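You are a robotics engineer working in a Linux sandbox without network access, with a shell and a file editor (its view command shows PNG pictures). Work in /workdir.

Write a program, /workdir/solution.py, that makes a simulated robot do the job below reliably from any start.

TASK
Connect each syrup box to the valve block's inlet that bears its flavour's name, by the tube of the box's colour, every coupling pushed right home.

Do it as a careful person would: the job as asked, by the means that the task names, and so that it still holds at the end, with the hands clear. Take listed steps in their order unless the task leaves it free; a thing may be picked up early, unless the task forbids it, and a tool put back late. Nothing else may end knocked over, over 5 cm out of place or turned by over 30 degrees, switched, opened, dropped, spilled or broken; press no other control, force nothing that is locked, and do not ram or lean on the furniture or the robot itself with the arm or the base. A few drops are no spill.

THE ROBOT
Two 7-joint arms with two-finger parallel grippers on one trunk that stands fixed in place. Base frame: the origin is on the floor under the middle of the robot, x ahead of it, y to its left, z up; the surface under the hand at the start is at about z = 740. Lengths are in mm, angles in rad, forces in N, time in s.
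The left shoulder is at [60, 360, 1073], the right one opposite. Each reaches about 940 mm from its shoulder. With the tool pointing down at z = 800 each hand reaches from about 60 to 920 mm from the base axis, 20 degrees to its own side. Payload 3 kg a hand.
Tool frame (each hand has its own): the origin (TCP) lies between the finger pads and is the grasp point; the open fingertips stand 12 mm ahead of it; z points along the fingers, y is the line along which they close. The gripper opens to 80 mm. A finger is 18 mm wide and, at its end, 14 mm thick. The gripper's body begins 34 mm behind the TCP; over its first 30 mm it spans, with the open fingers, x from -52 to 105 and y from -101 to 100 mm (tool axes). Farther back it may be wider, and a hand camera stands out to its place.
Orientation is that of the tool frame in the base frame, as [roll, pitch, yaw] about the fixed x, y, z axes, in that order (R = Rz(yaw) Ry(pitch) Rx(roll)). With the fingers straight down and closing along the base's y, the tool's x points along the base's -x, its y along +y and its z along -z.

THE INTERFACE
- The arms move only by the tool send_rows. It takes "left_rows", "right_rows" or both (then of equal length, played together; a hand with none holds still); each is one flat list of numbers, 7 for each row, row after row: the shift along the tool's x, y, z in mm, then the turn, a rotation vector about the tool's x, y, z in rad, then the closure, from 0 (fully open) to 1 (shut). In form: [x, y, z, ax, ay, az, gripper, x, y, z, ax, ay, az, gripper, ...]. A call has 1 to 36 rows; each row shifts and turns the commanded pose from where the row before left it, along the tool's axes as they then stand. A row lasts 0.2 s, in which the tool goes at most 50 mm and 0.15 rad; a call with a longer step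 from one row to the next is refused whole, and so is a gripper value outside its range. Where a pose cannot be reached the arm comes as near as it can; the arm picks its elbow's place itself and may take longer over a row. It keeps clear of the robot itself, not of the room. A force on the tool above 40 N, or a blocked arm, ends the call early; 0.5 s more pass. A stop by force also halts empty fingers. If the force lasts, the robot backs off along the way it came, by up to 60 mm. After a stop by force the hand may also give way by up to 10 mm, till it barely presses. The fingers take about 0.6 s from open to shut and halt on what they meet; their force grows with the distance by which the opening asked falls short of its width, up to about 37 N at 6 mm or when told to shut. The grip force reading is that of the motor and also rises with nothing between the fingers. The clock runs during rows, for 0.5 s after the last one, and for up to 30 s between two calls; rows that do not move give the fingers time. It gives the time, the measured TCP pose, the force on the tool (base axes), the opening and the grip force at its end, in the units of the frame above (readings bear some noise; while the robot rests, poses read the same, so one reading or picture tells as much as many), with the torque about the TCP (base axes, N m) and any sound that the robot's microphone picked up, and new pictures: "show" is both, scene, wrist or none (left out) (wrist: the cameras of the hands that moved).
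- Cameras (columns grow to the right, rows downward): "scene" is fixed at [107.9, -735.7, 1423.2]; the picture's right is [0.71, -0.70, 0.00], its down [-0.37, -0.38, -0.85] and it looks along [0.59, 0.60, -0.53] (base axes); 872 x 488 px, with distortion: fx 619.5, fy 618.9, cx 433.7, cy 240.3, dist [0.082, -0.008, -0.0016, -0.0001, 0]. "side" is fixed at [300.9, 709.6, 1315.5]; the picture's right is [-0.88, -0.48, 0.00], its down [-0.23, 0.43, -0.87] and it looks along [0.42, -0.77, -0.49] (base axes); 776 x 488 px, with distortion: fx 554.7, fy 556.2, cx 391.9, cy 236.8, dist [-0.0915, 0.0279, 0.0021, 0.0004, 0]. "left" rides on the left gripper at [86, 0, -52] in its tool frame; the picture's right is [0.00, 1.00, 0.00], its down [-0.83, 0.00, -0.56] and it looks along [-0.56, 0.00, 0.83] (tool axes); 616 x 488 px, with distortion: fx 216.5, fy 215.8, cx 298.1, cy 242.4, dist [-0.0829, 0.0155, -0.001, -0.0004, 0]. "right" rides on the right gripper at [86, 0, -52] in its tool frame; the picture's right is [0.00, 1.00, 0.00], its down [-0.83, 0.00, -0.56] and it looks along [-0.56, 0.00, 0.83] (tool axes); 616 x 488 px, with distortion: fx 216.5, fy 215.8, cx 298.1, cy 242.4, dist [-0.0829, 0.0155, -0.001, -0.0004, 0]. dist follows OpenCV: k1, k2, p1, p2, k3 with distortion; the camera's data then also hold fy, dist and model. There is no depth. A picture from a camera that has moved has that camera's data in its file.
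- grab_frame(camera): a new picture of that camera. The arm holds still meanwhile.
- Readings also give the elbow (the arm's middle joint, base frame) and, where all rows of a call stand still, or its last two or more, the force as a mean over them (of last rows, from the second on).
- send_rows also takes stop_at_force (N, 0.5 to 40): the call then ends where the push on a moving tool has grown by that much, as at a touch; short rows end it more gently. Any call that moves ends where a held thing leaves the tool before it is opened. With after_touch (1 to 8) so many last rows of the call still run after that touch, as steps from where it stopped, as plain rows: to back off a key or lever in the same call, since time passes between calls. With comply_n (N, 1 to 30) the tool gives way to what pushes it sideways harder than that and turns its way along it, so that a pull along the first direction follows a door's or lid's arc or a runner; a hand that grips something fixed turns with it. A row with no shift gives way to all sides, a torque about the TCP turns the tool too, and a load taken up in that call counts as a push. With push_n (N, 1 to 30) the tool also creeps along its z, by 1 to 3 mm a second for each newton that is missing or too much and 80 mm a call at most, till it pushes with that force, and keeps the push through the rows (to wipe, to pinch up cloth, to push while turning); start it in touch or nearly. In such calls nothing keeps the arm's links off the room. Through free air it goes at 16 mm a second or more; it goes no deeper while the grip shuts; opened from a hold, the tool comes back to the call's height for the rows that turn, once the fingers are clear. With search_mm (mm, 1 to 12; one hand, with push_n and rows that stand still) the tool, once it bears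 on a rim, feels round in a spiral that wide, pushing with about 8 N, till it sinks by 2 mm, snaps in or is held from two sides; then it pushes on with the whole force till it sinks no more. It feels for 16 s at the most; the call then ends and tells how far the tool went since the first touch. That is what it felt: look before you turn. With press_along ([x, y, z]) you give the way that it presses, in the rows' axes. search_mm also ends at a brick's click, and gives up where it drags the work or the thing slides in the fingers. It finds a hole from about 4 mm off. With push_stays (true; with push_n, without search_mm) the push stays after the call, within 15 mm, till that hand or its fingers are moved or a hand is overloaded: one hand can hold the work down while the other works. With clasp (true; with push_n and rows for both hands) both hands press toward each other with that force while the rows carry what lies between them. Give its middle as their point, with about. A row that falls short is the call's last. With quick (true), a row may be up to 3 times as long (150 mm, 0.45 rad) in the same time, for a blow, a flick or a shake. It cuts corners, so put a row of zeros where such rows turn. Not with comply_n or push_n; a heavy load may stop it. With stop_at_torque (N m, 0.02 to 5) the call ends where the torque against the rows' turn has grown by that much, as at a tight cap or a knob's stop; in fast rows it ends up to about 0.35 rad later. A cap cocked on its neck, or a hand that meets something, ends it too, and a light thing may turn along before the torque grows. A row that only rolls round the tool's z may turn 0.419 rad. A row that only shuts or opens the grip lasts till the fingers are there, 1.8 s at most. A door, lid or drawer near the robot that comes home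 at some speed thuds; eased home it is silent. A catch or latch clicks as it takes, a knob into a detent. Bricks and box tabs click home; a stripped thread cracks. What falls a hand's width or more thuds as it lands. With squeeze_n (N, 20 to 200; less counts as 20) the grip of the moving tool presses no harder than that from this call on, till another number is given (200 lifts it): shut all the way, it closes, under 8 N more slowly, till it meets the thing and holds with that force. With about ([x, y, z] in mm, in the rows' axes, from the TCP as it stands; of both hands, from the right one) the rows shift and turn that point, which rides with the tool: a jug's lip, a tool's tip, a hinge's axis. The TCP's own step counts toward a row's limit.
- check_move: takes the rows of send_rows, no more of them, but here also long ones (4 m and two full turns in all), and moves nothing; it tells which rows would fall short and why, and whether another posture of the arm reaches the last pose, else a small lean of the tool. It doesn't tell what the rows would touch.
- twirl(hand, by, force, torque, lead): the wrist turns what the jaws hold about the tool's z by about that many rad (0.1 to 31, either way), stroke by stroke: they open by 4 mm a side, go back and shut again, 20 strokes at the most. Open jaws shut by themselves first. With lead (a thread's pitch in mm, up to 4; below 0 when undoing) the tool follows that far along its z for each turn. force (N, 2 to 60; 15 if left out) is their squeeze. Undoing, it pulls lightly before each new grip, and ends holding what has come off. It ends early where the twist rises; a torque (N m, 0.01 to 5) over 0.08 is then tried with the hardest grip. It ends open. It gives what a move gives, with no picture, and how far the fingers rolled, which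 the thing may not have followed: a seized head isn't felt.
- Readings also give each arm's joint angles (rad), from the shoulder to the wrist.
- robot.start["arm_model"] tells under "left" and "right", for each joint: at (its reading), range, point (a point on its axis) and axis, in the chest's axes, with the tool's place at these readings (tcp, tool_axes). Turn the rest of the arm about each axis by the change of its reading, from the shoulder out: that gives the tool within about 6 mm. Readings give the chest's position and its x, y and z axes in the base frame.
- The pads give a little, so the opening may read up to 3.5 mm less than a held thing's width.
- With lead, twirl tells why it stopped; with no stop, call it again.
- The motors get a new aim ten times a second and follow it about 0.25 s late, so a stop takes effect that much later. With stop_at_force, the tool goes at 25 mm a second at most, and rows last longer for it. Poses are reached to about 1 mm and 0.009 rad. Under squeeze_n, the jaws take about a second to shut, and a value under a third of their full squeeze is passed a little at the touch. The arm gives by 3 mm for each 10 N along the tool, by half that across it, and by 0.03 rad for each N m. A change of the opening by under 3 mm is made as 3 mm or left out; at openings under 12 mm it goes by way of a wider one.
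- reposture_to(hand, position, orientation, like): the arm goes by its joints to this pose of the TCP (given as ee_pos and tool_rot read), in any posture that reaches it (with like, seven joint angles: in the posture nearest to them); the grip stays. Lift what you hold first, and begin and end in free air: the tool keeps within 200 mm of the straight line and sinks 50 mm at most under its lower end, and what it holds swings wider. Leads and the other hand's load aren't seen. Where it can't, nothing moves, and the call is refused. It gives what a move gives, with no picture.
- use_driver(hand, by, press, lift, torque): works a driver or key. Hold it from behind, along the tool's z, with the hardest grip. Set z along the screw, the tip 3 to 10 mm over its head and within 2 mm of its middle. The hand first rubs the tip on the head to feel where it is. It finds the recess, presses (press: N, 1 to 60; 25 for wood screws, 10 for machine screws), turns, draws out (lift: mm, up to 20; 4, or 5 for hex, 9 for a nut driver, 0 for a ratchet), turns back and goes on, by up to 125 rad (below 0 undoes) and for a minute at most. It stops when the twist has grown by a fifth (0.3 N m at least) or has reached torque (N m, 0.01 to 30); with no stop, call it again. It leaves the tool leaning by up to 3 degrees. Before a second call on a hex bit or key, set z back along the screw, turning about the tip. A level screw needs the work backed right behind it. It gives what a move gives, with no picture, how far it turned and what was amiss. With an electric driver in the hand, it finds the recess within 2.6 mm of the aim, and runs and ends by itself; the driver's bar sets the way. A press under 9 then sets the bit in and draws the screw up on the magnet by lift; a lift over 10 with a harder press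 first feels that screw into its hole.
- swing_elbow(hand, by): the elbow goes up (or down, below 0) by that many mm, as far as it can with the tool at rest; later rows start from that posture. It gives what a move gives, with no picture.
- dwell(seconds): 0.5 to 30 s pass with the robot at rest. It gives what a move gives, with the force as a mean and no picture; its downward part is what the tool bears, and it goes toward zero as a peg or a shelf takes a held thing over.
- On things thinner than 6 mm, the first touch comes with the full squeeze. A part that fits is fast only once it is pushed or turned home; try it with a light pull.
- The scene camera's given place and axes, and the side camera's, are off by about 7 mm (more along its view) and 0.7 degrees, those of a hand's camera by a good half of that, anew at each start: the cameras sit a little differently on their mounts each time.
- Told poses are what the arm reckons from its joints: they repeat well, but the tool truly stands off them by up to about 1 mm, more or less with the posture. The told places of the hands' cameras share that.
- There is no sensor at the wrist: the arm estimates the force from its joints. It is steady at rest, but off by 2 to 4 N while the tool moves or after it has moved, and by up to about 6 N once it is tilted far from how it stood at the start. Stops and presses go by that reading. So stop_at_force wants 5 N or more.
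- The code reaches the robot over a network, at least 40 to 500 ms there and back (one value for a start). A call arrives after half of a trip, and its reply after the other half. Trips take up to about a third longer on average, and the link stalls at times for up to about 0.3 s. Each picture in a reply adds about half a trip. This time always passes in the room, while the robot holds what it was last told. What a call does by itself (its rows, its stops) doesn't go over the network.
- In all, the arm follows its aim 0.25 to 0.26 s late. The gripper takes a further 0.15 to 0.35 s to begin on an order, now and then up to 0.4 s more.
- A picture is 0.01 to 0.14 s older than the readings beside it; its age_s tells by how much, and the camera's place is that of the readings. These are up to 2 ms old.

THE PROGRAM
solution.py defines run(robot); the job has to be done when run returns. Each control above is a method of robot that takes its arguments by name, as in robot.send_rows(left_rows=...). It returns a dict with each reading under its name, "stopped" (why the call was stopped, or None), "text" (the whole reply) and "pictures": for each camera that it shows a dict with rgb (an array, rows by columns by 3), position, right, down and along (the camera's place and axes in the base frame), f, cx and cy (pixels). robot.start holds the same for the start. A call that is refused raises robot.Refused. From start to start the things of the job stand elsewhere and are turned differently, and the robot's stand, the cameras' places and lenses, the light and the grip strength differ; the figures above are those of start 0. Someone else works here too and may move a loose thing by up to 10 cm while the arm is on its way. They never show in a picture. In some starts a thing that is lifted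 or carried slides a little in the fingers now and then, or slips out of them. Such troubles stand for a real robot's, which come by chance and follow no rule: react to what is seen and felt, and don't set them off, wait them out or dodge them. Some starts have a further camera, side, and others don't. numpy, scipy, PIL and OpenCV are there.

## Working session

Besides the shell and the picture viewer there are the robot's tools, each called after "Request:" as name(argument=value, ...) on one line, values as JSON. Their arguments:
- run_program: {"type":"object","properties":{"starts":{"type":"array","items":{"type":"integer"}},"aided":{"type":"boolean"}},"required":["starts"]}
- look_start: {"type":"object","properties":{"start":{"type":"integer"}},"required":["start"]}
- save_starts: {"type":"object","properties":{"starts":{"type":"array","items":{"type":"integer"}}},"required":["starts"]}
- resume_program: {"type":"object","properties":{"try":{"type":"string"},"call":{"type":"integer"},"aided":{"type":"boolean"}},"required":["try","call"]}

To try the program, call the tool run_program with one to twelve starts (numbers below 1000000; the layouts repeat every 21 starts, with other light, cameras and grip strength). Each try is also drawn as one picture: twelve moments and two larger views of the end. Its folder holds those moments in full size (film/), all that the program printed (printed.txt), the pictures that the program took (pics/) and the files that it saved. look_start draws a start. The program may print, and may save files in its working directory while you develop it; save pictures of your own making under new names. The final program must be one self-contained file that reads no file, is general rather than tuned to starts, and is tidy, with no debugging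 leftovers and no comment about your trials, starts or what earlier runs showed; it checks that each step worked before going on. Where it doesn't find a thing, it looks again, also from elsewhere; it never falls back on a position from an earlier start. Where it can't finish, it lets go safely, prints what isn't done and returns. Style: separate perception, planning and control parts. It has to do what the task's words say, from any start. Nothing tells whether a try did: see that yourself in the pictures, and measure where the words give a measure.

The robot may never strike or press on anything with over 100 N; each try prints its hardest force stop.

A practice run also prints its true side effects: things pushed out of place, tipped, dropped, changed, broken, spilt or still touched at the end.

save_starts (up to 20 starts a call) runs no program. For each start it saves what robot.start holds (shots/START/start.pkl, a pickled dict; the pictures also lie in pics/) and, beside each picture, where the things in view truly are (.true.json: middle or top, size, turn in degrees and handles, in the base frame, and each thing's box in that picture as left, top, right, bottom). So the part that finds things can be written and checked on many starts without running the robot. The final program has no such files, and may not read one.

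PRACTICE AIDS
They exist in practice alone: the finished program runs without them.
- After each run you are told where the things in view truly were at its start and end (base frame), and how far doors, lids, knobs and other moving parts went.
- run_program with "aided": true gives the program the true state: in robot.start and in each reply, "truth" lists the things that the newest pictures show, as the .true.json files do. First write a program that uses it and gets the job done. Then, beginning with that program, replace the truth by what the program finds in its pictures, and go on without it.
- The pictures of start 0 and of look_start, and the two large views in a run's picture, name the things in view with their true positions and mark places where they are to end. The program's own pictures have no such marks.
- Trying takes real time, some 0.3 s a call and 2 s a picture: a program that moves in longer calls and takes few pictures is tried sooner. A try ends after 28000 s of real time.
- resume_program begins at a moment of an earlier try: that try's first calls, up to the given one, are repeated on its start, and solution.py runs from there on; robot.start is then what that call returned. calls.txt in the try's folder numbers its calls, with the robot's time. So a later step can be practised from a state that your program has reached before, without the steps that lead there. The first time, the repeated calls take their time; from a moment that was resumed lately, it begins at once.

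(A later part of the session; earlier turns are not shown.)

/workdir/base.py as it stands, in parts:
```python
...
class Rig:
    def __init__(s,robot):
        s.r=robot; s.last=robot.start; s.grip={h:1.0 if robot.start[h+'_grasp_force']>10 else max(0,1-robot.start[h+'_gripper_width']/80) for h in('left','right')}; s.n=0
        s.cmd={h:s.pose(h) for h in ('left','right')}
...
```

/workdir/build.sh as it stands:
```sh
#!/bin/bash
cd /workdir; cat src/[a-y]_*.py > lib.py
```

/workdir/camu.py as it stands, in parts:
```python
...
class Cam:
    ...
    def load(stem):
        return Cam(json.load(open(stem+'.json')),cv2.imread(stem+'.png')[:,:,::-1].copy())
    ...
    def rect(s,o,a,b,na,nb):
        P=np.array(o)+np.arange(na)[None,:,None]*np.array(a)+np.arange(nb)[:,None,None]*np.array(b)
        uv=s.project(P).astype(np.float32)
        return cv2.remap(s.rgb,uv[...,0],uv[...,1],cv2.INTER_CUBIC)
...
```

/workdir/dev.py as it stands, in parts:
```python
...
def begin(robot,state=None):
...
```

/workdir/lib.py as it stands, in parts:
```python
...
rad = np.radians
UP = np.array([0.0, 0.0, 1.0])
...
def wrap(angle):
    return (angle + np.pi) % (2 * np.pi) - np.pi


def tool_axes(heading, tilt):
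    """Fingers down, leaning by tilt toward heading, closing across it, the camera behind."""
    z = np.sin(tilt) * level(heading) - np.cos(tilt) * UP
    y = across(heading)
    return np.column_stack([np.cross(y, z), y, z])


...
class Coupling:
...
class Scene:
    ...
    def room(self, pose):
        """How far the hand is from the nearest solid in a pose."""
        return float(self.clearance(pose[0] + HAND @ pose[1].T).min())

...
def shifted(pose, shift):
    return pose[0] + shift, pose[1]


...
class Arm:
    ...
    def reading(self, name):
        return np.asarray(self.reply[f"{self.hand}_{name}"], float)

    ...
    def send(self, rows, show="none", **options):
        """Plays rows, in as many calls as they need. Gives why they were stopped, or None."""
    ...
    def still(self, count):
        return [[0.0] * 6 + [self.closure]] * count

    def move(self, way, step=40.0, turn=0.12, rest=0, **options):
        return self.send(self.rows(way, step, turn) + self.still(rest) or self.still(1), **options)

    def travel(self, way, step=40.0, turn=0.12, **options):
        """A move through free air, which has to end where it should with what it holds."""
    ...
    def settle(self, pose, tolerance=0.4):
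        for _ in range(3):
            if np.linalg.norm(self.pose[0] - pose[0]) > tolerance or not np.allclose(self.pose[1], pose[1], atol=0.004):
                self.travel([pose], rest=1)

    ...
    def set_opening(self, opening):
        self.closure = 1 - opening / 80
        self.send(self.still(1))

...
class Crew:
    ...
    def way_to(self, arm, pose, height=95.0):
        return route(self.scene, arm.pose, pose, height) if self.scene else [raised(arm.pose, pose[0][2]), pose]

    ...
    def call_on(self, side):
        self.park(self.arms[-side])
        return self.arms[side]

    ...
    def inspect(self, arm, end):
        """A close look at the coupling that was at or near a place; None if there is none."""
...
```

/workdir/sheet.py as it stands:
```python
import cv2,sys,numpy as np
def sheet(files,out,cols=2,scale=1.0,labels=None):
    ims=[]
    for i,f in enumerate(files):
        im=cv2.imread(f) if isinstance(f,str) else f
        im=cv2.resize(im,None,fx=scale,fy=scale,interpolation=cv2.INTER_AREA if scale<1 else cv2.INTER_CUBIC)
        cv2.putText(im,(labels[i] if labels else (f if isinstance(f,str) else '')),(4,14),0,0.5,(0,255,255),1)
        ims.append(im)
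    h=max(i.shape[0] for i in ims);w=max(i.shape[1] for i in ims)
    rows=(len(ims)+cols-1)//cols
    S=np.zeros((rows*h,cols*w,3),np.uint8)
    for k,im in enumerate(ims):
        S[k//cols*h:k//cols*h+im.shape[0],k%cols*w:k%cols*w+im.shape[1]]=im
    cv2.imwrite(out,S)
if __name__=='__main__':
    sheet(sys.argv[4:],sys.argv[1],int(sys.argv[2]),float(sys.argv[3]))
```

Request:
run_program(starts=[0,28,16], aided=true)

```text
start 0: the program crashed; ended at 229 s after 70 calls; force stops 0; side effects: w cola tube a on the floor; w cola tube b on the floor; w tonic tube a on the floor; w tonic tube b on the floor; w lagoon tube a on the floor; w lagoon tube b on the floor; picture: runs/012_start0/film.png
truly, at the start (base frame, mm): red tube middle [730.0, 8.0, 744.0]; red coupling middle [718.0, 281.0, 748.0], turned 100.0 degrees; red coupling middle [769.0, -263.0, 748.0], turned 71.0 degrees; yellow tube middle [654.0, -217.0, 744.0]; yellow coupling middle [610.0, 52.0, 748.0], turned 9.0 degrees; yellow coupling middle [711.0, -484.0, 748.0], turned 50.0 degrees; green tube middle [773.0, -106.0, 744.0]; green coupling middle [749.0, 167.0, 748.0], turned 91.0 degrees; green coupling middle [794.0, -379.0, 748.0], turned 15.0 degrees; blue tube middle [698.0, -114.0, 744.0]; blue coupling middle [702.0, 160.0, 748.0], turned 43.0 degrees; blue coupling middle [711.0, -387.0, 748.0], turned 48.0 degrees; purple tube middle [649.0, 3.0, 744.0]; purple coupling middle [635.0, 276.0, 748.0], turned 17.0 degrees; purple coupling middle [643.0, -271.0, 748.0], turned -95.0 degrees; tonic syrup box middle [880.0, 190.0, 840.0], turned -90.0 degrees
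truly, at the end (base frame, mm): red tube middle [515.0, -58.0, 8.0]; red coupling middle [601.0, -251.0, 9.0], turned -7.0 degrees; red coupling middle [296.0, -66.0, 9.0], turned -62.0 degrees; yellow tube middle [534.0, -392.0, 8.0]; yellow coupling middle [557.0, -641.0, 9.0], turned -15.0 degrees; yellow coupling middle [365.0, -198.0, 9.0], turned -126.0 degrees; green tube middle [617.0, -67.0, 739.0]; green coupling middle [493.0, 102.0, 621.0], turned -148.0 degrees; green coupling middle [778.0, -281.0, 748.0], turned 35.0 degrees; blue tube middle [470.0, -243.0, 4.0]; blue coupling middle [581.0, -466.0, 9.0], turned 4.0 degrees; blue coupling middle [242.0, -129.0, 9.0], turned 77.0 degrees; purple tube middle [580.0, -171.0, 4.0]; purple coupling middle [797.0, -336.0, 9.0], turned 54.0 degrees; purple coupling middle [379.0, 15.0, 9.0], turned -11.0 degrees; tonic syrup box middle [880.0, 190.0, 840.0], turned -90.0 degrees
[23 62s] saved
[(array([834.8, 306.8, 792.6]), np.float64(1.5)), (array([794.9, 191.4, 792.7]), np.float64(0.0)), (array([794.8,  81.3, 792.7]), np.float64(0.0)), (array([ 794.5, -278.6,  792.7]), np.float64(0.0)), (array([ 822.8, -391.5,  792.7]), np.float64(-4.5))] [794.7 -98.7 792.7] (np.float64(542.6908040294651), np.float64(538.8385390879173), np.float64(-657.4958521958979)) 740.7189675547677 [(0.52+0.3j), (0.1+0.7j), (-0.41+0.08j), (-0.18-0.6j), (0.18-0.44j)]
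0 0 [(array([718.7, 278.5, 748.7]), 86), (array([ 765.5, -257.4,  750.7]), -72)]
1 2 [(array([609.9,  49.2, 748.7]), 90), (array([ 710.2, -478.7,  748.7]), -76)]
2 4 [(array([ 791.3, -373.2,  748.7]), -82), (array([750. , 165.2, 748.7]), 91)]
3 1 [(array([ 709.8, -381.5,  748.7]), -83), (array([701.3, 158.8, 748.7]), 86)]
4 3 [(array([ 643.5, -265.8,  748.7]), -96), (array([639. , 271.5, 748.7]), 92)]
[27 102s]   coupling at [749.6 164.3 748.7], heading 93
[27 102s]   raking its tube from [764. 121.]
[37 130s]   coupling at [677.5 167.3 748.7], heading 96
[37 130s]   raking its tube from [692. 124.]
[45 154s]   coupling at [646.5 163.5 748.7], heading 97
[45 154s]   raking its tube from [660. 120.]
[54 180s]   coupling at [618.8 159.3 748.7], heading 101
[54 180s]   raking its tube from [636. 116.]
[62 204s]   coupling at [557.6 152.9 748.7], heading 116
[62 204s]   raking its tube from [591. 109.]
Traceback (most recent call last):
  File "solution.py", line 9, in run
    job.plug_first(g,True); save()
    ~~~~~~~~~~~~~~^^^^^^^^
  File "/workdir/lib.py", line 1212, in plug_first
    self.fetch(arm, tube, self.outer_end(tube), tube.side)
    ~~~~~~~~~~^^^^^^^^^^^^^^^^^^^^^^^^^^^^^^^^^^^^^^^^^^^^
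  File "/workdir/lib.py", line 1114, in fetch
    raise Mishap("the coupling is not where it was expected")
lib.Mishap: the coupling is not where it was expected

start 28: the program crashed; ended at 298 s after 87 calls; force stops 0; side effects: w tonic tube a on the floor; w tonic tube b on the floor; w lagoon tube a on the floor; w lagoon tube b on the floor; w berry tube a on the floor; w berry tube b on the floor; picture: runs/012_start28/film.png
truly, at the start (base frame, mm): red tube middle [732.0, 63.0, 744.0]; red coupling middle [739.0, 337.0, 748.0], turned 93.0 degrees; red coupling middle [724.0, -211.0, 748.0], turned 7.0 degrees; yellow tube middle [608.0, -111.0, 744.0]; yellow coupling middle [570.0, 160.0, 748.0], turned 26.0 degrees; yellow coupling middle [643.0, -383.0, 748.0], turned 164.0 degrees; green tube middle [757.0, -89.0, 744.0]; green coupling middle [765.0, 185.0, 748.0], turned 94.0 degrees; green coupling middle [747.0, -363.0, 748.0], turned 7.0 degrees; blue tube middle [699.0, -48.0, 744.0]; blue coupling middle [696.0, 226.0, 748.0], turned 25.0 degrees; blue coupling middle [701.0, -322.0, 748.0], turned 13.0 degrees; purple tube middle [630.0, 67.0, 745.0]; purple coupling middle [658.0, 339.0, 748.0], turned 1.0 degrees; purple coupling middle [564.0, -197.0, 748.0], turned -114.0 degrees
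truly, at the end (base frame, mm): red tube middle [597.0, 74.0, 744.0]; red coupling middle [621.0, 329.0, 749.0], turned -27.0 degrees; red coupling middle [695.0, -173.0, 749.0], turned -151.0 degrees; yellow tube middle [428.0, -317.0, 6.0]; yellow coupling middle [581.0, -206.0, 9.0], turned -11.0 degrees; yellow coupling middle [259.0, -175.0, 9.0], turned 28.0 degrees; green tube middle [646.0, -56.0, 745.0]; green coupling middle [513.0, 178.0, 724.0], turned -103.0 degrees; green coupling middle [765.0, -303.0, 749.0], turned 22.0 degrees; blue tube middle [476.0, -48.0, 6.0]; blue coupling middle [560.0, -247.0, 9.0], turned -12.0 degrees; blue coupling middle [246.0, -25.0, 9.0], turned -73.0 degrees; purple tube middle [512.0, -231.0, 6.0]; purple coupling middle [533.0, -31.0, 11.0], turned -34.0 degrees; purple coupling middle [309.0, -247.0, 10.0], turned 104.0 degrees; lime syrup box middle [880.0, 130.0, 840.0], turned -90.0 degrees
[23 69s] saved
[(array([829.6, 356.5, 792.3]), np.float64(8.5)), (array([795.3, 240. , 792.3]), np.float64(0.0)), (array([795.3, 130. , 792.3]), np.float64(0.0)), (array([ 795.1, -230. ,  792.3]), np.float64(0.0)), (array([ 795. , -339.9,  792.3]), np.float64(0.5))] [795.1 -50.1 792.3] (np.float64(539.1330618199211), np.float64(586.5099994770206), np.float64(-603.9434641365306)) 740.308360564878 [(0.45+0.28j), (0.09+0.63j), (-0.34+0.08j), (-0.15-0.54j), (0.15-0.4j)]
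0 0 [(array([738.8, 333.4, 748.3]), 86), (array([ 723.9, -206.9,  748.3]), -89)]
1 2 [(array([ 643.2, -378.9,  748.3]), -83), (array([569.9, 157.1, 748.3]), 97)]
2 4 [(array([ 747.4, -359. ,  748.3]), -90), (array([765.1, 181.1, 748.3]), 86)]
3 1 [(array([ 701.5, -318. ,  748.3]), -86), (array([697.8, 223.6, 748.3]), 86)]
4 3 [(array([ 566.2, -192.9,  750.6]), -114), (array([658.2, 335.9, 748.3]), 84)]
[27 111s]   coupling at [765.7 180.5 748.3], heading 86
[27 111s]   raking its tube from [769.  85.]
[37 142s]   coupling at [689.1 182.4 748.3], heading 87
[37 142s]   raking its tube from [697. 139.]
[47 169s]   coupling at [671.8 185.9 748.3], heading 92
[47 169s]   raking its tube from [682. 142.]
[55 195s]   coupling at [646.2 187.3 754.9], heading 93
[55 195s]   raking its tube from [658. 129.]
[65 224s]   coupling at [618.9 190.6 754.6], heading 93
[65 224s]   raking its tube from [630. 147.]
[73 250s]   coupling at [590.5 192.2 752.1], heading 94
[73 250s]   raking its tube from [603. 134.]
[83 278s]   coupling at [514.8 175.2 725.2], heading 122
Traceback (most recent call last):
  File "solution.py", line 9, in run
    job.plug_first(g,True); save()
    ~~~~~~~~~~~~~~^^^^^^^^
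  File "/workdir/lib.py", line 1212, in plug_first
    self.fetch(arm, tube, self.outer_end(tube), tube.side)
    ~~~~~~~~~~^^^^^^^^^^^^^^^^^^^^^^^^^^^^^^^^^^^^^^^^^^^^
  File "/workdir/lib.py", line 1120, in fetch
    self.grip(arm, sight, plug_grasp)
    ~~~~~~~~~^^^^^^^^^^^^^^^^^^^^^^^^
  File "/workdir/lib.py", line 1059, in grip
    raise Mishap("the hand came down on something")
lib.Mishap: the hand came down on something

start 16: the program crashed; ended at 177 s after 62 calls; force stops 0; side effects: w tonic tube a on the floor; w tonic tube b on the floor; w berry tube a on the floor; w berry tube b on the floor; picture: runs/012_start16/film.png
truly, at the start (base frame, mm): red tube middle [736.0, 98.0, 744.0]; red coupling middle [753.0, 371.0, 748.0], turned 91.0 degrees; red coupling middle [718.0, -176.0, 748.0], turned 5.0 degrees; yellow tube middle [608.0, -101.0, 744.0]; yellow coupling middle [616.0, 173.0, 748.0], turned 7.0 degrees; yellow coupling middle [595.0, -374.0, 748.0], turned 56.0 degrees; green tube middle [760.0, -106.0, 744.0]; green coupling middle [755.0, 168.0, 748.0], turned 97.0 degrees; green coupling middle [764.0, -380.0, 748.0], turned 10.0 degrees; blue tube middle [696.0, -147.0, 744.0]; blue coupling middle [701.0, 127.0, 748.0], turned 23.0 degrees; blue coupling middle [690.0, -421.0, 748.0], turned 12.0 degrees; purple tube middle [631.0, 11.0, 746.0]; purple coupling middle [680.0, 280.0, 748.0], turned -2.0 degrees; purple coupling middle [537.0, -243.0, 748.0], turned -180.0 degrees; berry syrup box middle [878.0, -352.0, 840.0], turned -94.0 degrees
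truly, at the end (base frame, mm): red tube middle [598.0, 100.0, 744.0]; red coupling middle [685.0, 333.0, 749.0], turned -40.0 degrees; red coupling middle [678.0, -138.0, 749.0], turned -145.0 degrees; yellow tube middle [537.0, -379.0, 4.0]; yellow coupling middle [544.0, -622.0, 9.0], turned -18.0 degrees; yellow coupling middle [358.0, -219.0, 9.0], turned -132.0 degrees; green tube middle [650.0, -73.0, 747.0]; green coupling middle [515.0, 160.0, 724.0], turned -127.0 degrees; green coupling middle [779.0, -314.0, 749.0], turned 25.0 degrees; blue tube middle [628.0, -141.0, 744.0]; blue coupling middle [529.0, 114.0, 746.0], turned 12.0 degrees; blue coupling middle [694.0, -406.0, 749.0], turned -172.0 degrees; purple tube middle [427.0, -95.0, 4.0]; purple coupling middle [500.0, 167.0, 9.0], turned -21.0 degrees; purple coupling middle [413.0, -366.0, 9.0], turned -176.0 degrees; tonic syrup box middle [880.0, 240.0, 840.0], turned -90.0 degrees
[23 54s] saved
[(array([795.6, 350.3, 792.7]), np.float64(0.5)), (array([795.6, 240.3, 792.6]), np.float64(-0.5)), (array([795.6, 130.3, 792.6]), np.float64(0.0)), (array([ 795.7, -229.7,  792.7]), np.float64(0.0)), (array([ 793.6, -345.9,  792.7]), np.float64(-4.0))] [795.6 -49.7 792.6] (np.float64(605.6198928268134), np.float64(588.2517848230442), np.float64(-607.8802621853537)) 740.6523255645277 [(0.45+0.29j), (0.1+0.64j), (-0.38+0.08j), (-0.16-0.58j), (0.16-0.42j)]
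0 0 [(array([753. , 367.2, 748.7]), 83), (array([ 719.2, -172.2,  748.7]), -92)]
1 2 [(array([ 596. , -370.1,  748.9]), -95), (array([616.6, 169.9, 748.7]), 87)]
2 4 [(array([ 764.5, -375.8,  748.7]), -87), (array([754.6, 164.4, 748.7]), 86)]
3 1 [(array([ 691. , -417.2,  748.7]), -90), (array([700.9, 123.6, 748.7]), 86)]
4 3 [(array([ 539.9, -239.8,  748.8]), -121), (array([679.4, 276.6, 748.7]), 79)]
[27 94s]   coupling at [753.6 164.  751. ], heading 91
[27 94s]   raking its tube from [767. 120.]
[37 117s]   coupling at [665.3 163.3 752.5], heading 100
[37 117s]   raking its tube from [684. 120.]
[46 137s]   coupling at [628.  166.3 748.7], heading 97
[46 137s]   raking its tube from [645. 123.]
[54 157s]   coupling at [584.1 166.4 750.6], heading 101
[54 157s]   raking its tube from [611. 108.]
Traceback (most recent call last):
  File "solution.py", line 9, in run
    job.plug_first(g,True); save()
    ~~~~~~~~~~~~~~^^^^^^^^
  File "/workdir/lib.py", line 1212, in plug_first
    self.fetch(arm, tube, self.outer_end(tube), tube.side)
    ~~~~~~~~~~^^^^^^^^^^^^^^^^^^^^^^^^^^^^^^^^^^^^^^^^^^^^
  File "/workdir/lib.py", line 1114, in fetch
    raise Mishap("the coupling is not where it was expected")
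lib.Mishap: the coupling is not where it was expected
```

```bash
cd /workdir && cat > tops.py <<'EOF'
import sys,glob,os
from camu import *
from sheet import sheet
# tops.py RUN first last [every]
D=sys.argv[1]; a,b=int(sys.argv[2]),int(sys.argv[3]); ev=int(sys.argv[4]) if len(sys.argv)>4 else 3
fs=sorted(f[:-4] for f in glob.glob(D+'/pics/*.png') if ('left' in f or 'right' in f) and a<=int(os.path.basename(f).split('_')[0])<=b)
fs=[f for f in fs if json.load(open(f+'.json'))['position'][2]>895][::ev]
ims=[];lab=[]
for f in fs:
    c=Cam.load(f)
    ims.append(c.rect([820,c.p[1]+230,745],[0,-1,0],[-1,0,0],460,310)[:,:,::-1].copy()); lab.append(os.path.basename(f)+' y%.0f'%c.p[1])
sheet(ims,'view/a.jpg',3,1,lab)
EOF
python3 tops.py runs/012_start0 24 70; cp view/a.jpg view/b.jpg; python3 tops.py runs/012_start28 24 90; python3 sheet.py view/a.jpg 1 1 view/b.jpg view/a.jpg
```

```text
(no output)
```

View /workdir/view/a.jpg

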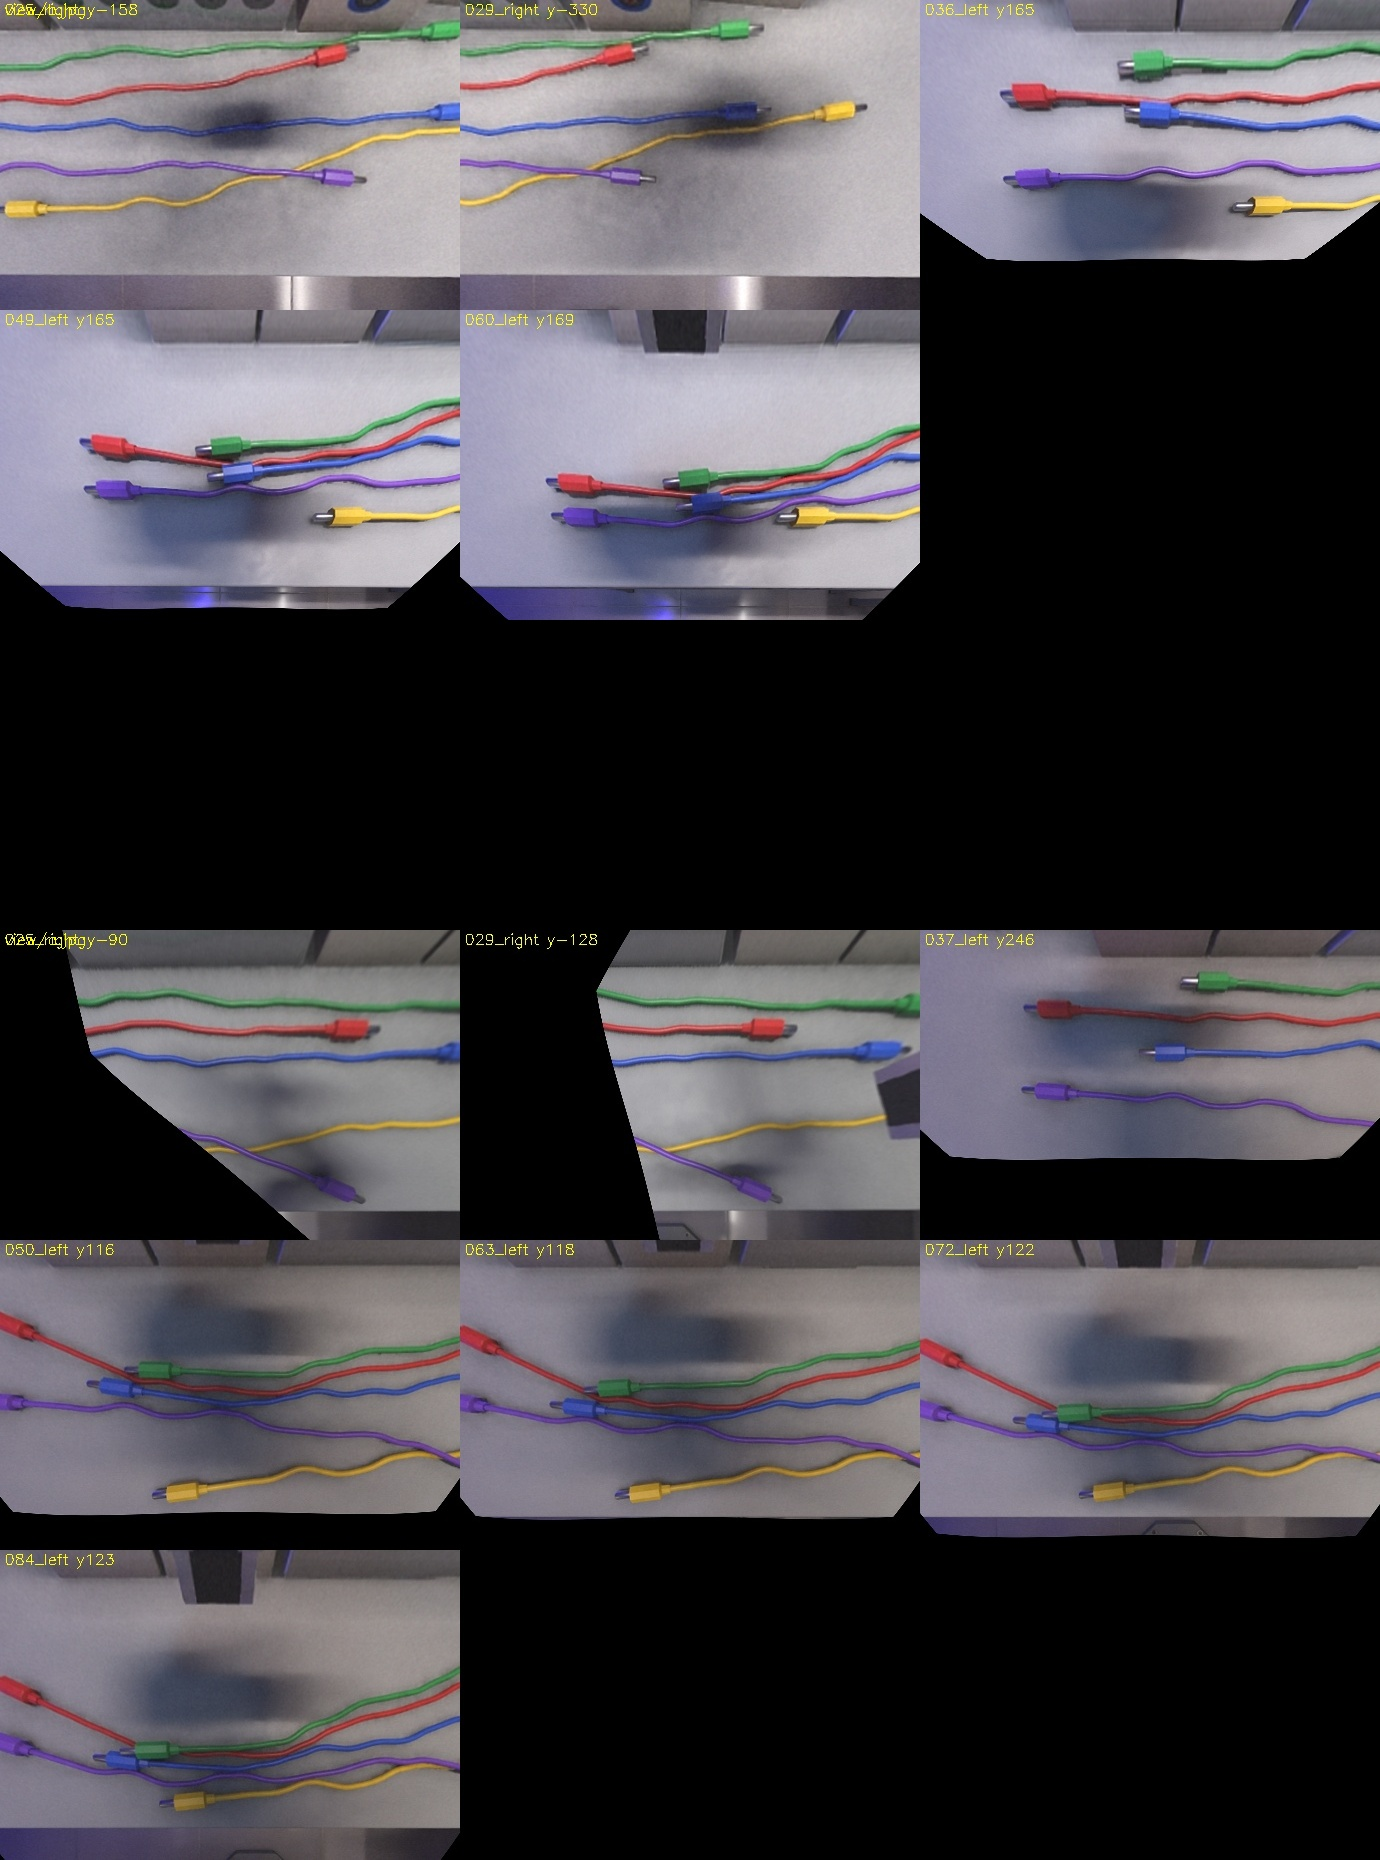

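```bash
cd /workdir && head -32 runs/012_start0/calls.txt | cut -c1-100 | sed -n '1,4p;22,32p'; cat >> src/g_grasps.py <<'EOF'


def end_grasp(coupling, heading, tilt, reach=0.0):
    """A grasp by the two end faces of the body, the fingertips lying over the nose and the relief.

    It needs no room beside the coupling. With reach, the fingertips' middle stays that far short of it.
    """
    axes = tool_axes(heading, tilt)
    return coupling.centre + axes @ np.array([reach, 0.0, -12.0 - 5.0]), axes
EOF
./build.sh; cat > solution.py <<'EOF'
import sys; sys.path.insert(0,'/workdir')
from dev import *
def run(robot):
    spy,job,save=begin(robot,'/workdir/runs/012_start0/state23.pkl')
    sc=job.scene
    def rep(arm,tag): print(tag,arm.pose[0],'F',arm.force,'w',arm.width,arm.reading('grasp_force'),arm.reply['stopped'])
    for side,col,tilt,reach,dz,to in ((1,2,28,3,0,(675,330)),(1,0,10,0,1.0,(670,420)),(-1,2,30,5,0,(670,-420)),(-1,3,0,0,0,(620,-450))):
        arm=job.call_on(side); tube=sc.tubes[col]
        end=max(tube.ends,key=lambda e:side*e.centre[1])
        s=job.inspect(arm,end); c=s.coupling
        h=wrap(c.heading-side*np.pi/2); h=np.clip(h,-.06,.06)
        pose=shifted(end_grasp(c,h,rad(tilt),reach),dz*UP)
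        print('==',col,c.centre,np.degrees(c.heading),'room',sc.room(pose))
        if sc.room(pose)<0.5: continue
        arm.closure=1-38/80
        arm.travel(job.way_to(arm,shifted(pose,20*UP)),rest=1); arm.settle(shifted(pose,20*UP)); rep(arm,'hover')
        arm.move([pose],4.0,stop_at_force=7.0,rest=2); rep(arm,'down %s'%pose[0])
        arm.closure=1.0; arm.send(arm.still(1),show='wrist'); rep(arm,'shut')
        arm.move([shifted(pose,50*UP)],10.0,show='wrist'); rep(arm,'up')
        g=end_grasp(Coupling(col,np.array([*to,sc.table_z+8]),side*np.pi/2),0,rad(tilt),reach)
        arm.move([shifted(g,50*UP)],22.0,show='wrist'); rep(arm,'over')
        arm.move([shifted(g,(dz+1)*UP)],5.0,stop_at_force=8.0); rep(arm,'laid')
        arm.set_opening(40); arm.move([shifted(g,40*UP)],10.)
        s=job.inspect(arm,Coupling(col,np.array([*to,748.]),0)); print('now',s and (s.coupling.centre,np.degrees(s.coupling.heading)))
EOF
```

```text
1 2.4 s send_rows
2 4.2 s send_rows
3 6.8 s send_rows
4 10.9 s send_rows
22 59.9 s send_rows
23 61.9 s send_rows
24 94.8 s send_rows
25 97.8 s send_rows
26 99.9 s send_rows
27 101.8 s send_rows
28 113.5 s send_rows
29 114.8 s send_rows
30 116.0 s send_rows
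31 117.2 s send_rows
32 119.3 s send_rows
```

Request:
resume_program(try="012_start0", call=23, aided=true)

```text
start 0: the program ran to its end; ended at 262 s after 71 calls; force stops 1, the hardest at 41 N; side effects: none; picture: runs/013_start0/film.png
truly, at the start (base frame, mm): red tube middle [730.0, 8.0, 744.0]; red coupling middle [718.0, 281.0, 748.0], turned 100.0 degrees; red coupling middle [769.0, -263.0, 748.0], turned 71.0 degrees; yellow tube middle [654.0, -217.0, 744.0]; yellow coupling middle [610.0, 52.0, 748.0], turned 9.0 degrees; yellow coupling middle [711.0, -484.0, 748.0], turned 50.0 degrees; green tube middle [773.0, -106.0, 744.0]; green coupling middle [749.0, 167.0, 748.0], turned 91.0 degrees; green coupling middle [794.0, -379.0, 748.0], turned 15.0 degrees; blue tube middle [698.0, -114.0, 744.0]; blue coupling middle [702.0, 160.0, 748.0], turned 43.0 degrees; blue coupling middle [711.0, -387.0, 748.0], turned 48.0 degrees; purple tube middle [649.0, 3.0, 744.0]; purple coupling middle [635.0, 276.0, 748.0], turned 17.0 degrees; purple coupling middle [643.0, -271.0, 748.0], turned -95.0 degrees; tonic syrup box middle [880.0, 190.0, 840.0], turned -90.0 degrees
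truly, at the end (base frame, mm): red tube middle [680.0, 133.0, 747.0]; red coupling middle [668.0, 407.0, 749.0], turned 1.0 degrees; red coupling middle [712.0, -139.0, 749.0], turned -168.0 degrees; yellow tube middle [654.0, -219.0, 744.0]; yellow coupling middle [609.0, 50.0, 749.0], turned 8.0 degrees; yellow coupling middle [712.0, -487.0, 748.0], turned 173.0 degrees; green tube middle [677.0, -151.0, 746.0]; green coupling middle [690.0, 123.0, 748.0], turned 177.0 degrees; green coupling middle [666.0, -425.0, 749.0], turned -1.0 degrees; blue tube middle [691.0, -186.0, 744.0]; blue coupling middle [703.0, 86.0, 748.0], turned 154.0 degrees; blue coupling middle [720.0, -456.0, 748.0], turned -171.0 degrees; purple tube middle [647.0, 1.0, 744.0]; purple coupling middle [636.0, 275.0, 748.0], turned 21.0 degrees; purple coupling middle [645.0, -273.0, 749.0], turned -32.0 degrees; berry syrup box middle [908.0, -400.0, 840.0], turned -95.0 degrees
0.2 -0.6 -0.1] w 38.2 0.0 None
down [739.3 163.8 762.3] [739.6 164.6 762.8] F [-0.8 -1.7  0.6] w 38.2 0.0 None
shut [739.6 164.5 762.9] F [-0.9 -1.2  0.4] w 27.7 37.2 None
up [739.3 163.8 811.7] F [-1.5 -1.5 -2.4] w 27.7 37.0 None
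   STOP 35 stopped in row 7 (left hand): the force on the tool passed its limit at 41 N (the readings are from after the stop); the commanded pose is now the measured one
over [697.5 236.7 812.5] F [-1.6 -0.5 -0.1] w 27.7 37.8 stopped in row 7 (left hand): the force on the tool passed its limit at 41 N (the readings are from after the stop); the commanded pose is now the measured one
laid [664.1 326.7 762.8] F [-0.4 -1.   0.6] w 27.7 37.0 None
now (array([675.2, 326.8, 748.7]), np.float64(89.65050669973901))
== 0 [718.2 278.6 748.7] 90.3865008021462 room 36.13904908524228
hover [715.1 278.8 786.7] F [ 1.4 -0.3 -2.2] w 40.0 0.1 None
down [715.3 278.6 766.5] [715.2 278.3 766. ] F [ 0.6 -0.6  0.7] w 40.0 0.0 None
shut [715.2 278.3 766. ] F [ 0.5 -0.5  0.6] w 27.7 36.7 None
up [714.4 278.7 816.8] F [-0.7  0.3 -0.5] w 27.7 36.2 None
over [666.8 418.8 814.8] F [ 0.7 -1.2 -1.6] w 27.7 37.1 None
laid [667.  420.9 766.9] F [-0.5 -0.7  1.6] w 27.7 37.1 None
now (array([669.9, 421.2, 748.7]), np.float64(90.21820243898743))
== 2 [ 739.1 -208.1  748.7] -81.15847577144572 room 43.77836568279372
hover [ 726.1 -209.   780.9] F [-0.6 -1.3 -0.5] w 38.2 0.1 None
down [ 726.3 -208.9  760.9] [ 726.7 -208.4  760.8] F [-0.5 -1.9  1.1] w 38.2 0.1 None
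shut [ 726.6 -208.5  760.8] F [-0.4 -1.7  0.5] w 27.7 37.0 None
up [ 726.6 -209.7  811. ] F [-1.3 -1.6 -0.7] w 27.7 37.2 None
over [ 656.5 -418.9  809.8] F [-0.3 -1.  -0.8] w 27.7 37.1 None
laid [ 657.  -420.5  761.8] F [-0.5 -0.5 -0.5] w 27.7 37.0 None
now (array([ 666.6, -418.9,  748.7]), np.float64(-90.41487540514677))
== 3 [ 719.  -450.5  748.7] -79.54118641275458 room 47.86301129920256
hover [ 719.1 -450.3  785.9] F [ 0.4  0.4 -1. ] w 36.7 0.1 None
down [ 719.  -450.5  765.7] [ 719.8 -450.6  768. ] F [-1.1  0.   0.7] w 36.7 0.0 stopped in row 8 (right hand): the force on the tool changed by as much as was asked; the commanded pose now lies on the row's line, as far along as the tool got
shut [ 719.7 -450.6  768.1] F [-0.9 -0.5 -0.1] w 0.0 28.5 None
up [ 719.2 -450.5  815.5] F [ 0.   1.  -0.8] w 0.0 28.5 None
over [ 620.  -449.6  816.7] F [-1.6  1.  -1.1] w 0.0 28.8 None
laid [ 620.3 -449.9  766.5] F [-1.   0.8  0. ] w 0.0 28.6 None
now (array([ 719. , -449.9,  748.7]), np.float64(-78.20443444457733))
```

```bash
cd /workdir; ls; wc -l src/*; cat build.sh dev.py; cat solution.py
```

```text
__pycache__
base.py
build.sh
camu.py
dbg.py
dev.py
lib.py
mosaic.py
pics
runs
sheet.py
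shots
solution.py
src
start0
t_col.py
t_ports.py
t_tubes.py
t_v.py
tops.py
view
   62 src/a_head.py
   69 src/b_view.py
  185 src/c_ports.py
   75 src/d_labels.py
  146 src/e_tubes.py
  199 src/f_scene.py
  144 src/g_grasps.py
   88 src/h_arm.py
   79 src/i_eyes.py
  158 src/j_hands.py
   35 src/k_job.py
 1240 total
#!/bin/bash
cd /workdir; cat src/[a-y]_*.py > lib.py
import sys,os,pickle,time,traceback,builtins
sys.path.insert(0,'/workdir')
import lib
from lib import *
np.set_printoptions(precision=1,suppress=True,linewidth=200)
class Spy:
    def __init__(s,robot,n=0): s._r=robot; s.n=n; s.start=robot.start; s.t=robot.start['time']; s.Refused=robot.Refused; s.last=robot.start
    def __getattr__(s,k):
        f=getattr(s._r,k)
        def g(*a,**kw):
            s.n+=1; r=f(*a,**kw)
            if 'time' in r and k!='check_move': s.t=r['time']; s.last=r
            if r.get('stopped') and not kw.get('stop_at_force') and not kw.get('search_mm'): print('   STOP',s.n,r['stopped'])
            return r
        return g
def begin(robot,state=None):
    n=0
    if state: st=pickle.load(open(state,'rb')); n=st['n']
    spy=Spy(robot,n); job=Job(spy)
    if state:
        job.mounts.update(st['mounts']); job.scene=st['scene']
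        for k,a in job.arms.items(): a.holding,a.closure=st['arms'][k]
    lib.print=lambda *a: builtins.print(f'[{spy.n} {spy.t:.0f}s]',*a,flush=True)
    def save():
        pickle.dump(dict(n=spy.n,mounts=job.mounts,scene=job.scene,arms={k:(a.holding,a.closure) for k,a in job.arms.items()}),open(f'state{spy.n}.pkl','wb')); lib.print('saved')
    return spy,job,save
def truth(spy,word):
    T=spy.grab_frame(camera='scene').get('truth',[])
    print('    T',[t['centre'] for t in T if word in t['name'] and 'coupling' in t['name']])
import sys; sys.path.insert(0,'/workdir')
from dev import *
def run(robot):
    spy,job,save=begin(robot,'/workdir/runs/012_start0/state23.pkl')
    sc=job.scene
    def rep(arm,tag): print(tag,arm.pose[0],'F',arm.force,'w',arm.width,arm.reading('grasp_force'),arm.reply['stopped'])
    for side,col,tilt,reach,dz,to in ((1,2,28,3,0,(675,330)),(1,0,10,0,1.0,(670,420)),(-1,2,30,5,0,(670,-420)),(-1,3,0,0,0,(620,-450))):
        arm=job.call_on(side); tube=sc.tubes[col]
        end=max(tube.ends,key=lambda e:side*e.centre[1])
        s=job.inspect(arm,end); c=s.coupling
        h=wrap(c.heading-side*np.pi/2); h=np.clip(h,-.06,.06)
        pose=shifted(end_grasp(c,h,rad(tilt),reach),dz*UP)
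        print('==',col,c.centre,np.degrees(c.heading),'room',sc.room(pose))
        if sc.room(pose)<0.5: continue
        arm.closure=1-38/80
        arm.travel(job.way_to(arm,shifted(pose,20*UP)),rest=1); arm.settle(shifted(pose,20*UP)); rep(arm,'hover')
        arm.move([pose],4.0,stop_at_force=7.0,rest=2); rep(arm,'down %s'%pose[0])
        arm.closure=1.0; arm.send(arm.still(1),show='wrist'); rep(arm,'shut')
        arm.move([shifted(pose,50*UP)],10.0,show='wrist'); rep(arm,'up')
        g=end_grasp(Coupling(col,np.array([*to,sc.table_z+8]),side*np.pi/2),0,rad(tilt),reach)
        arm.move([shifted(g,50*UP)],22.0,show='wrist'); rep(arm,'over')
        arm.move([shifted(g,(dz+1)*UP)],5.0,stop_at_force=8.0); rep(arm,'laid')
        arm.set_opening(40); arm.move([shifted(g,40*UP)],10.)
        s=job.inspect(arm,Coupling(col,np.array([*to,748.]),0)); print('now',s and (s.coupling.centre,np.degrees(s.coupling.heading)))
```

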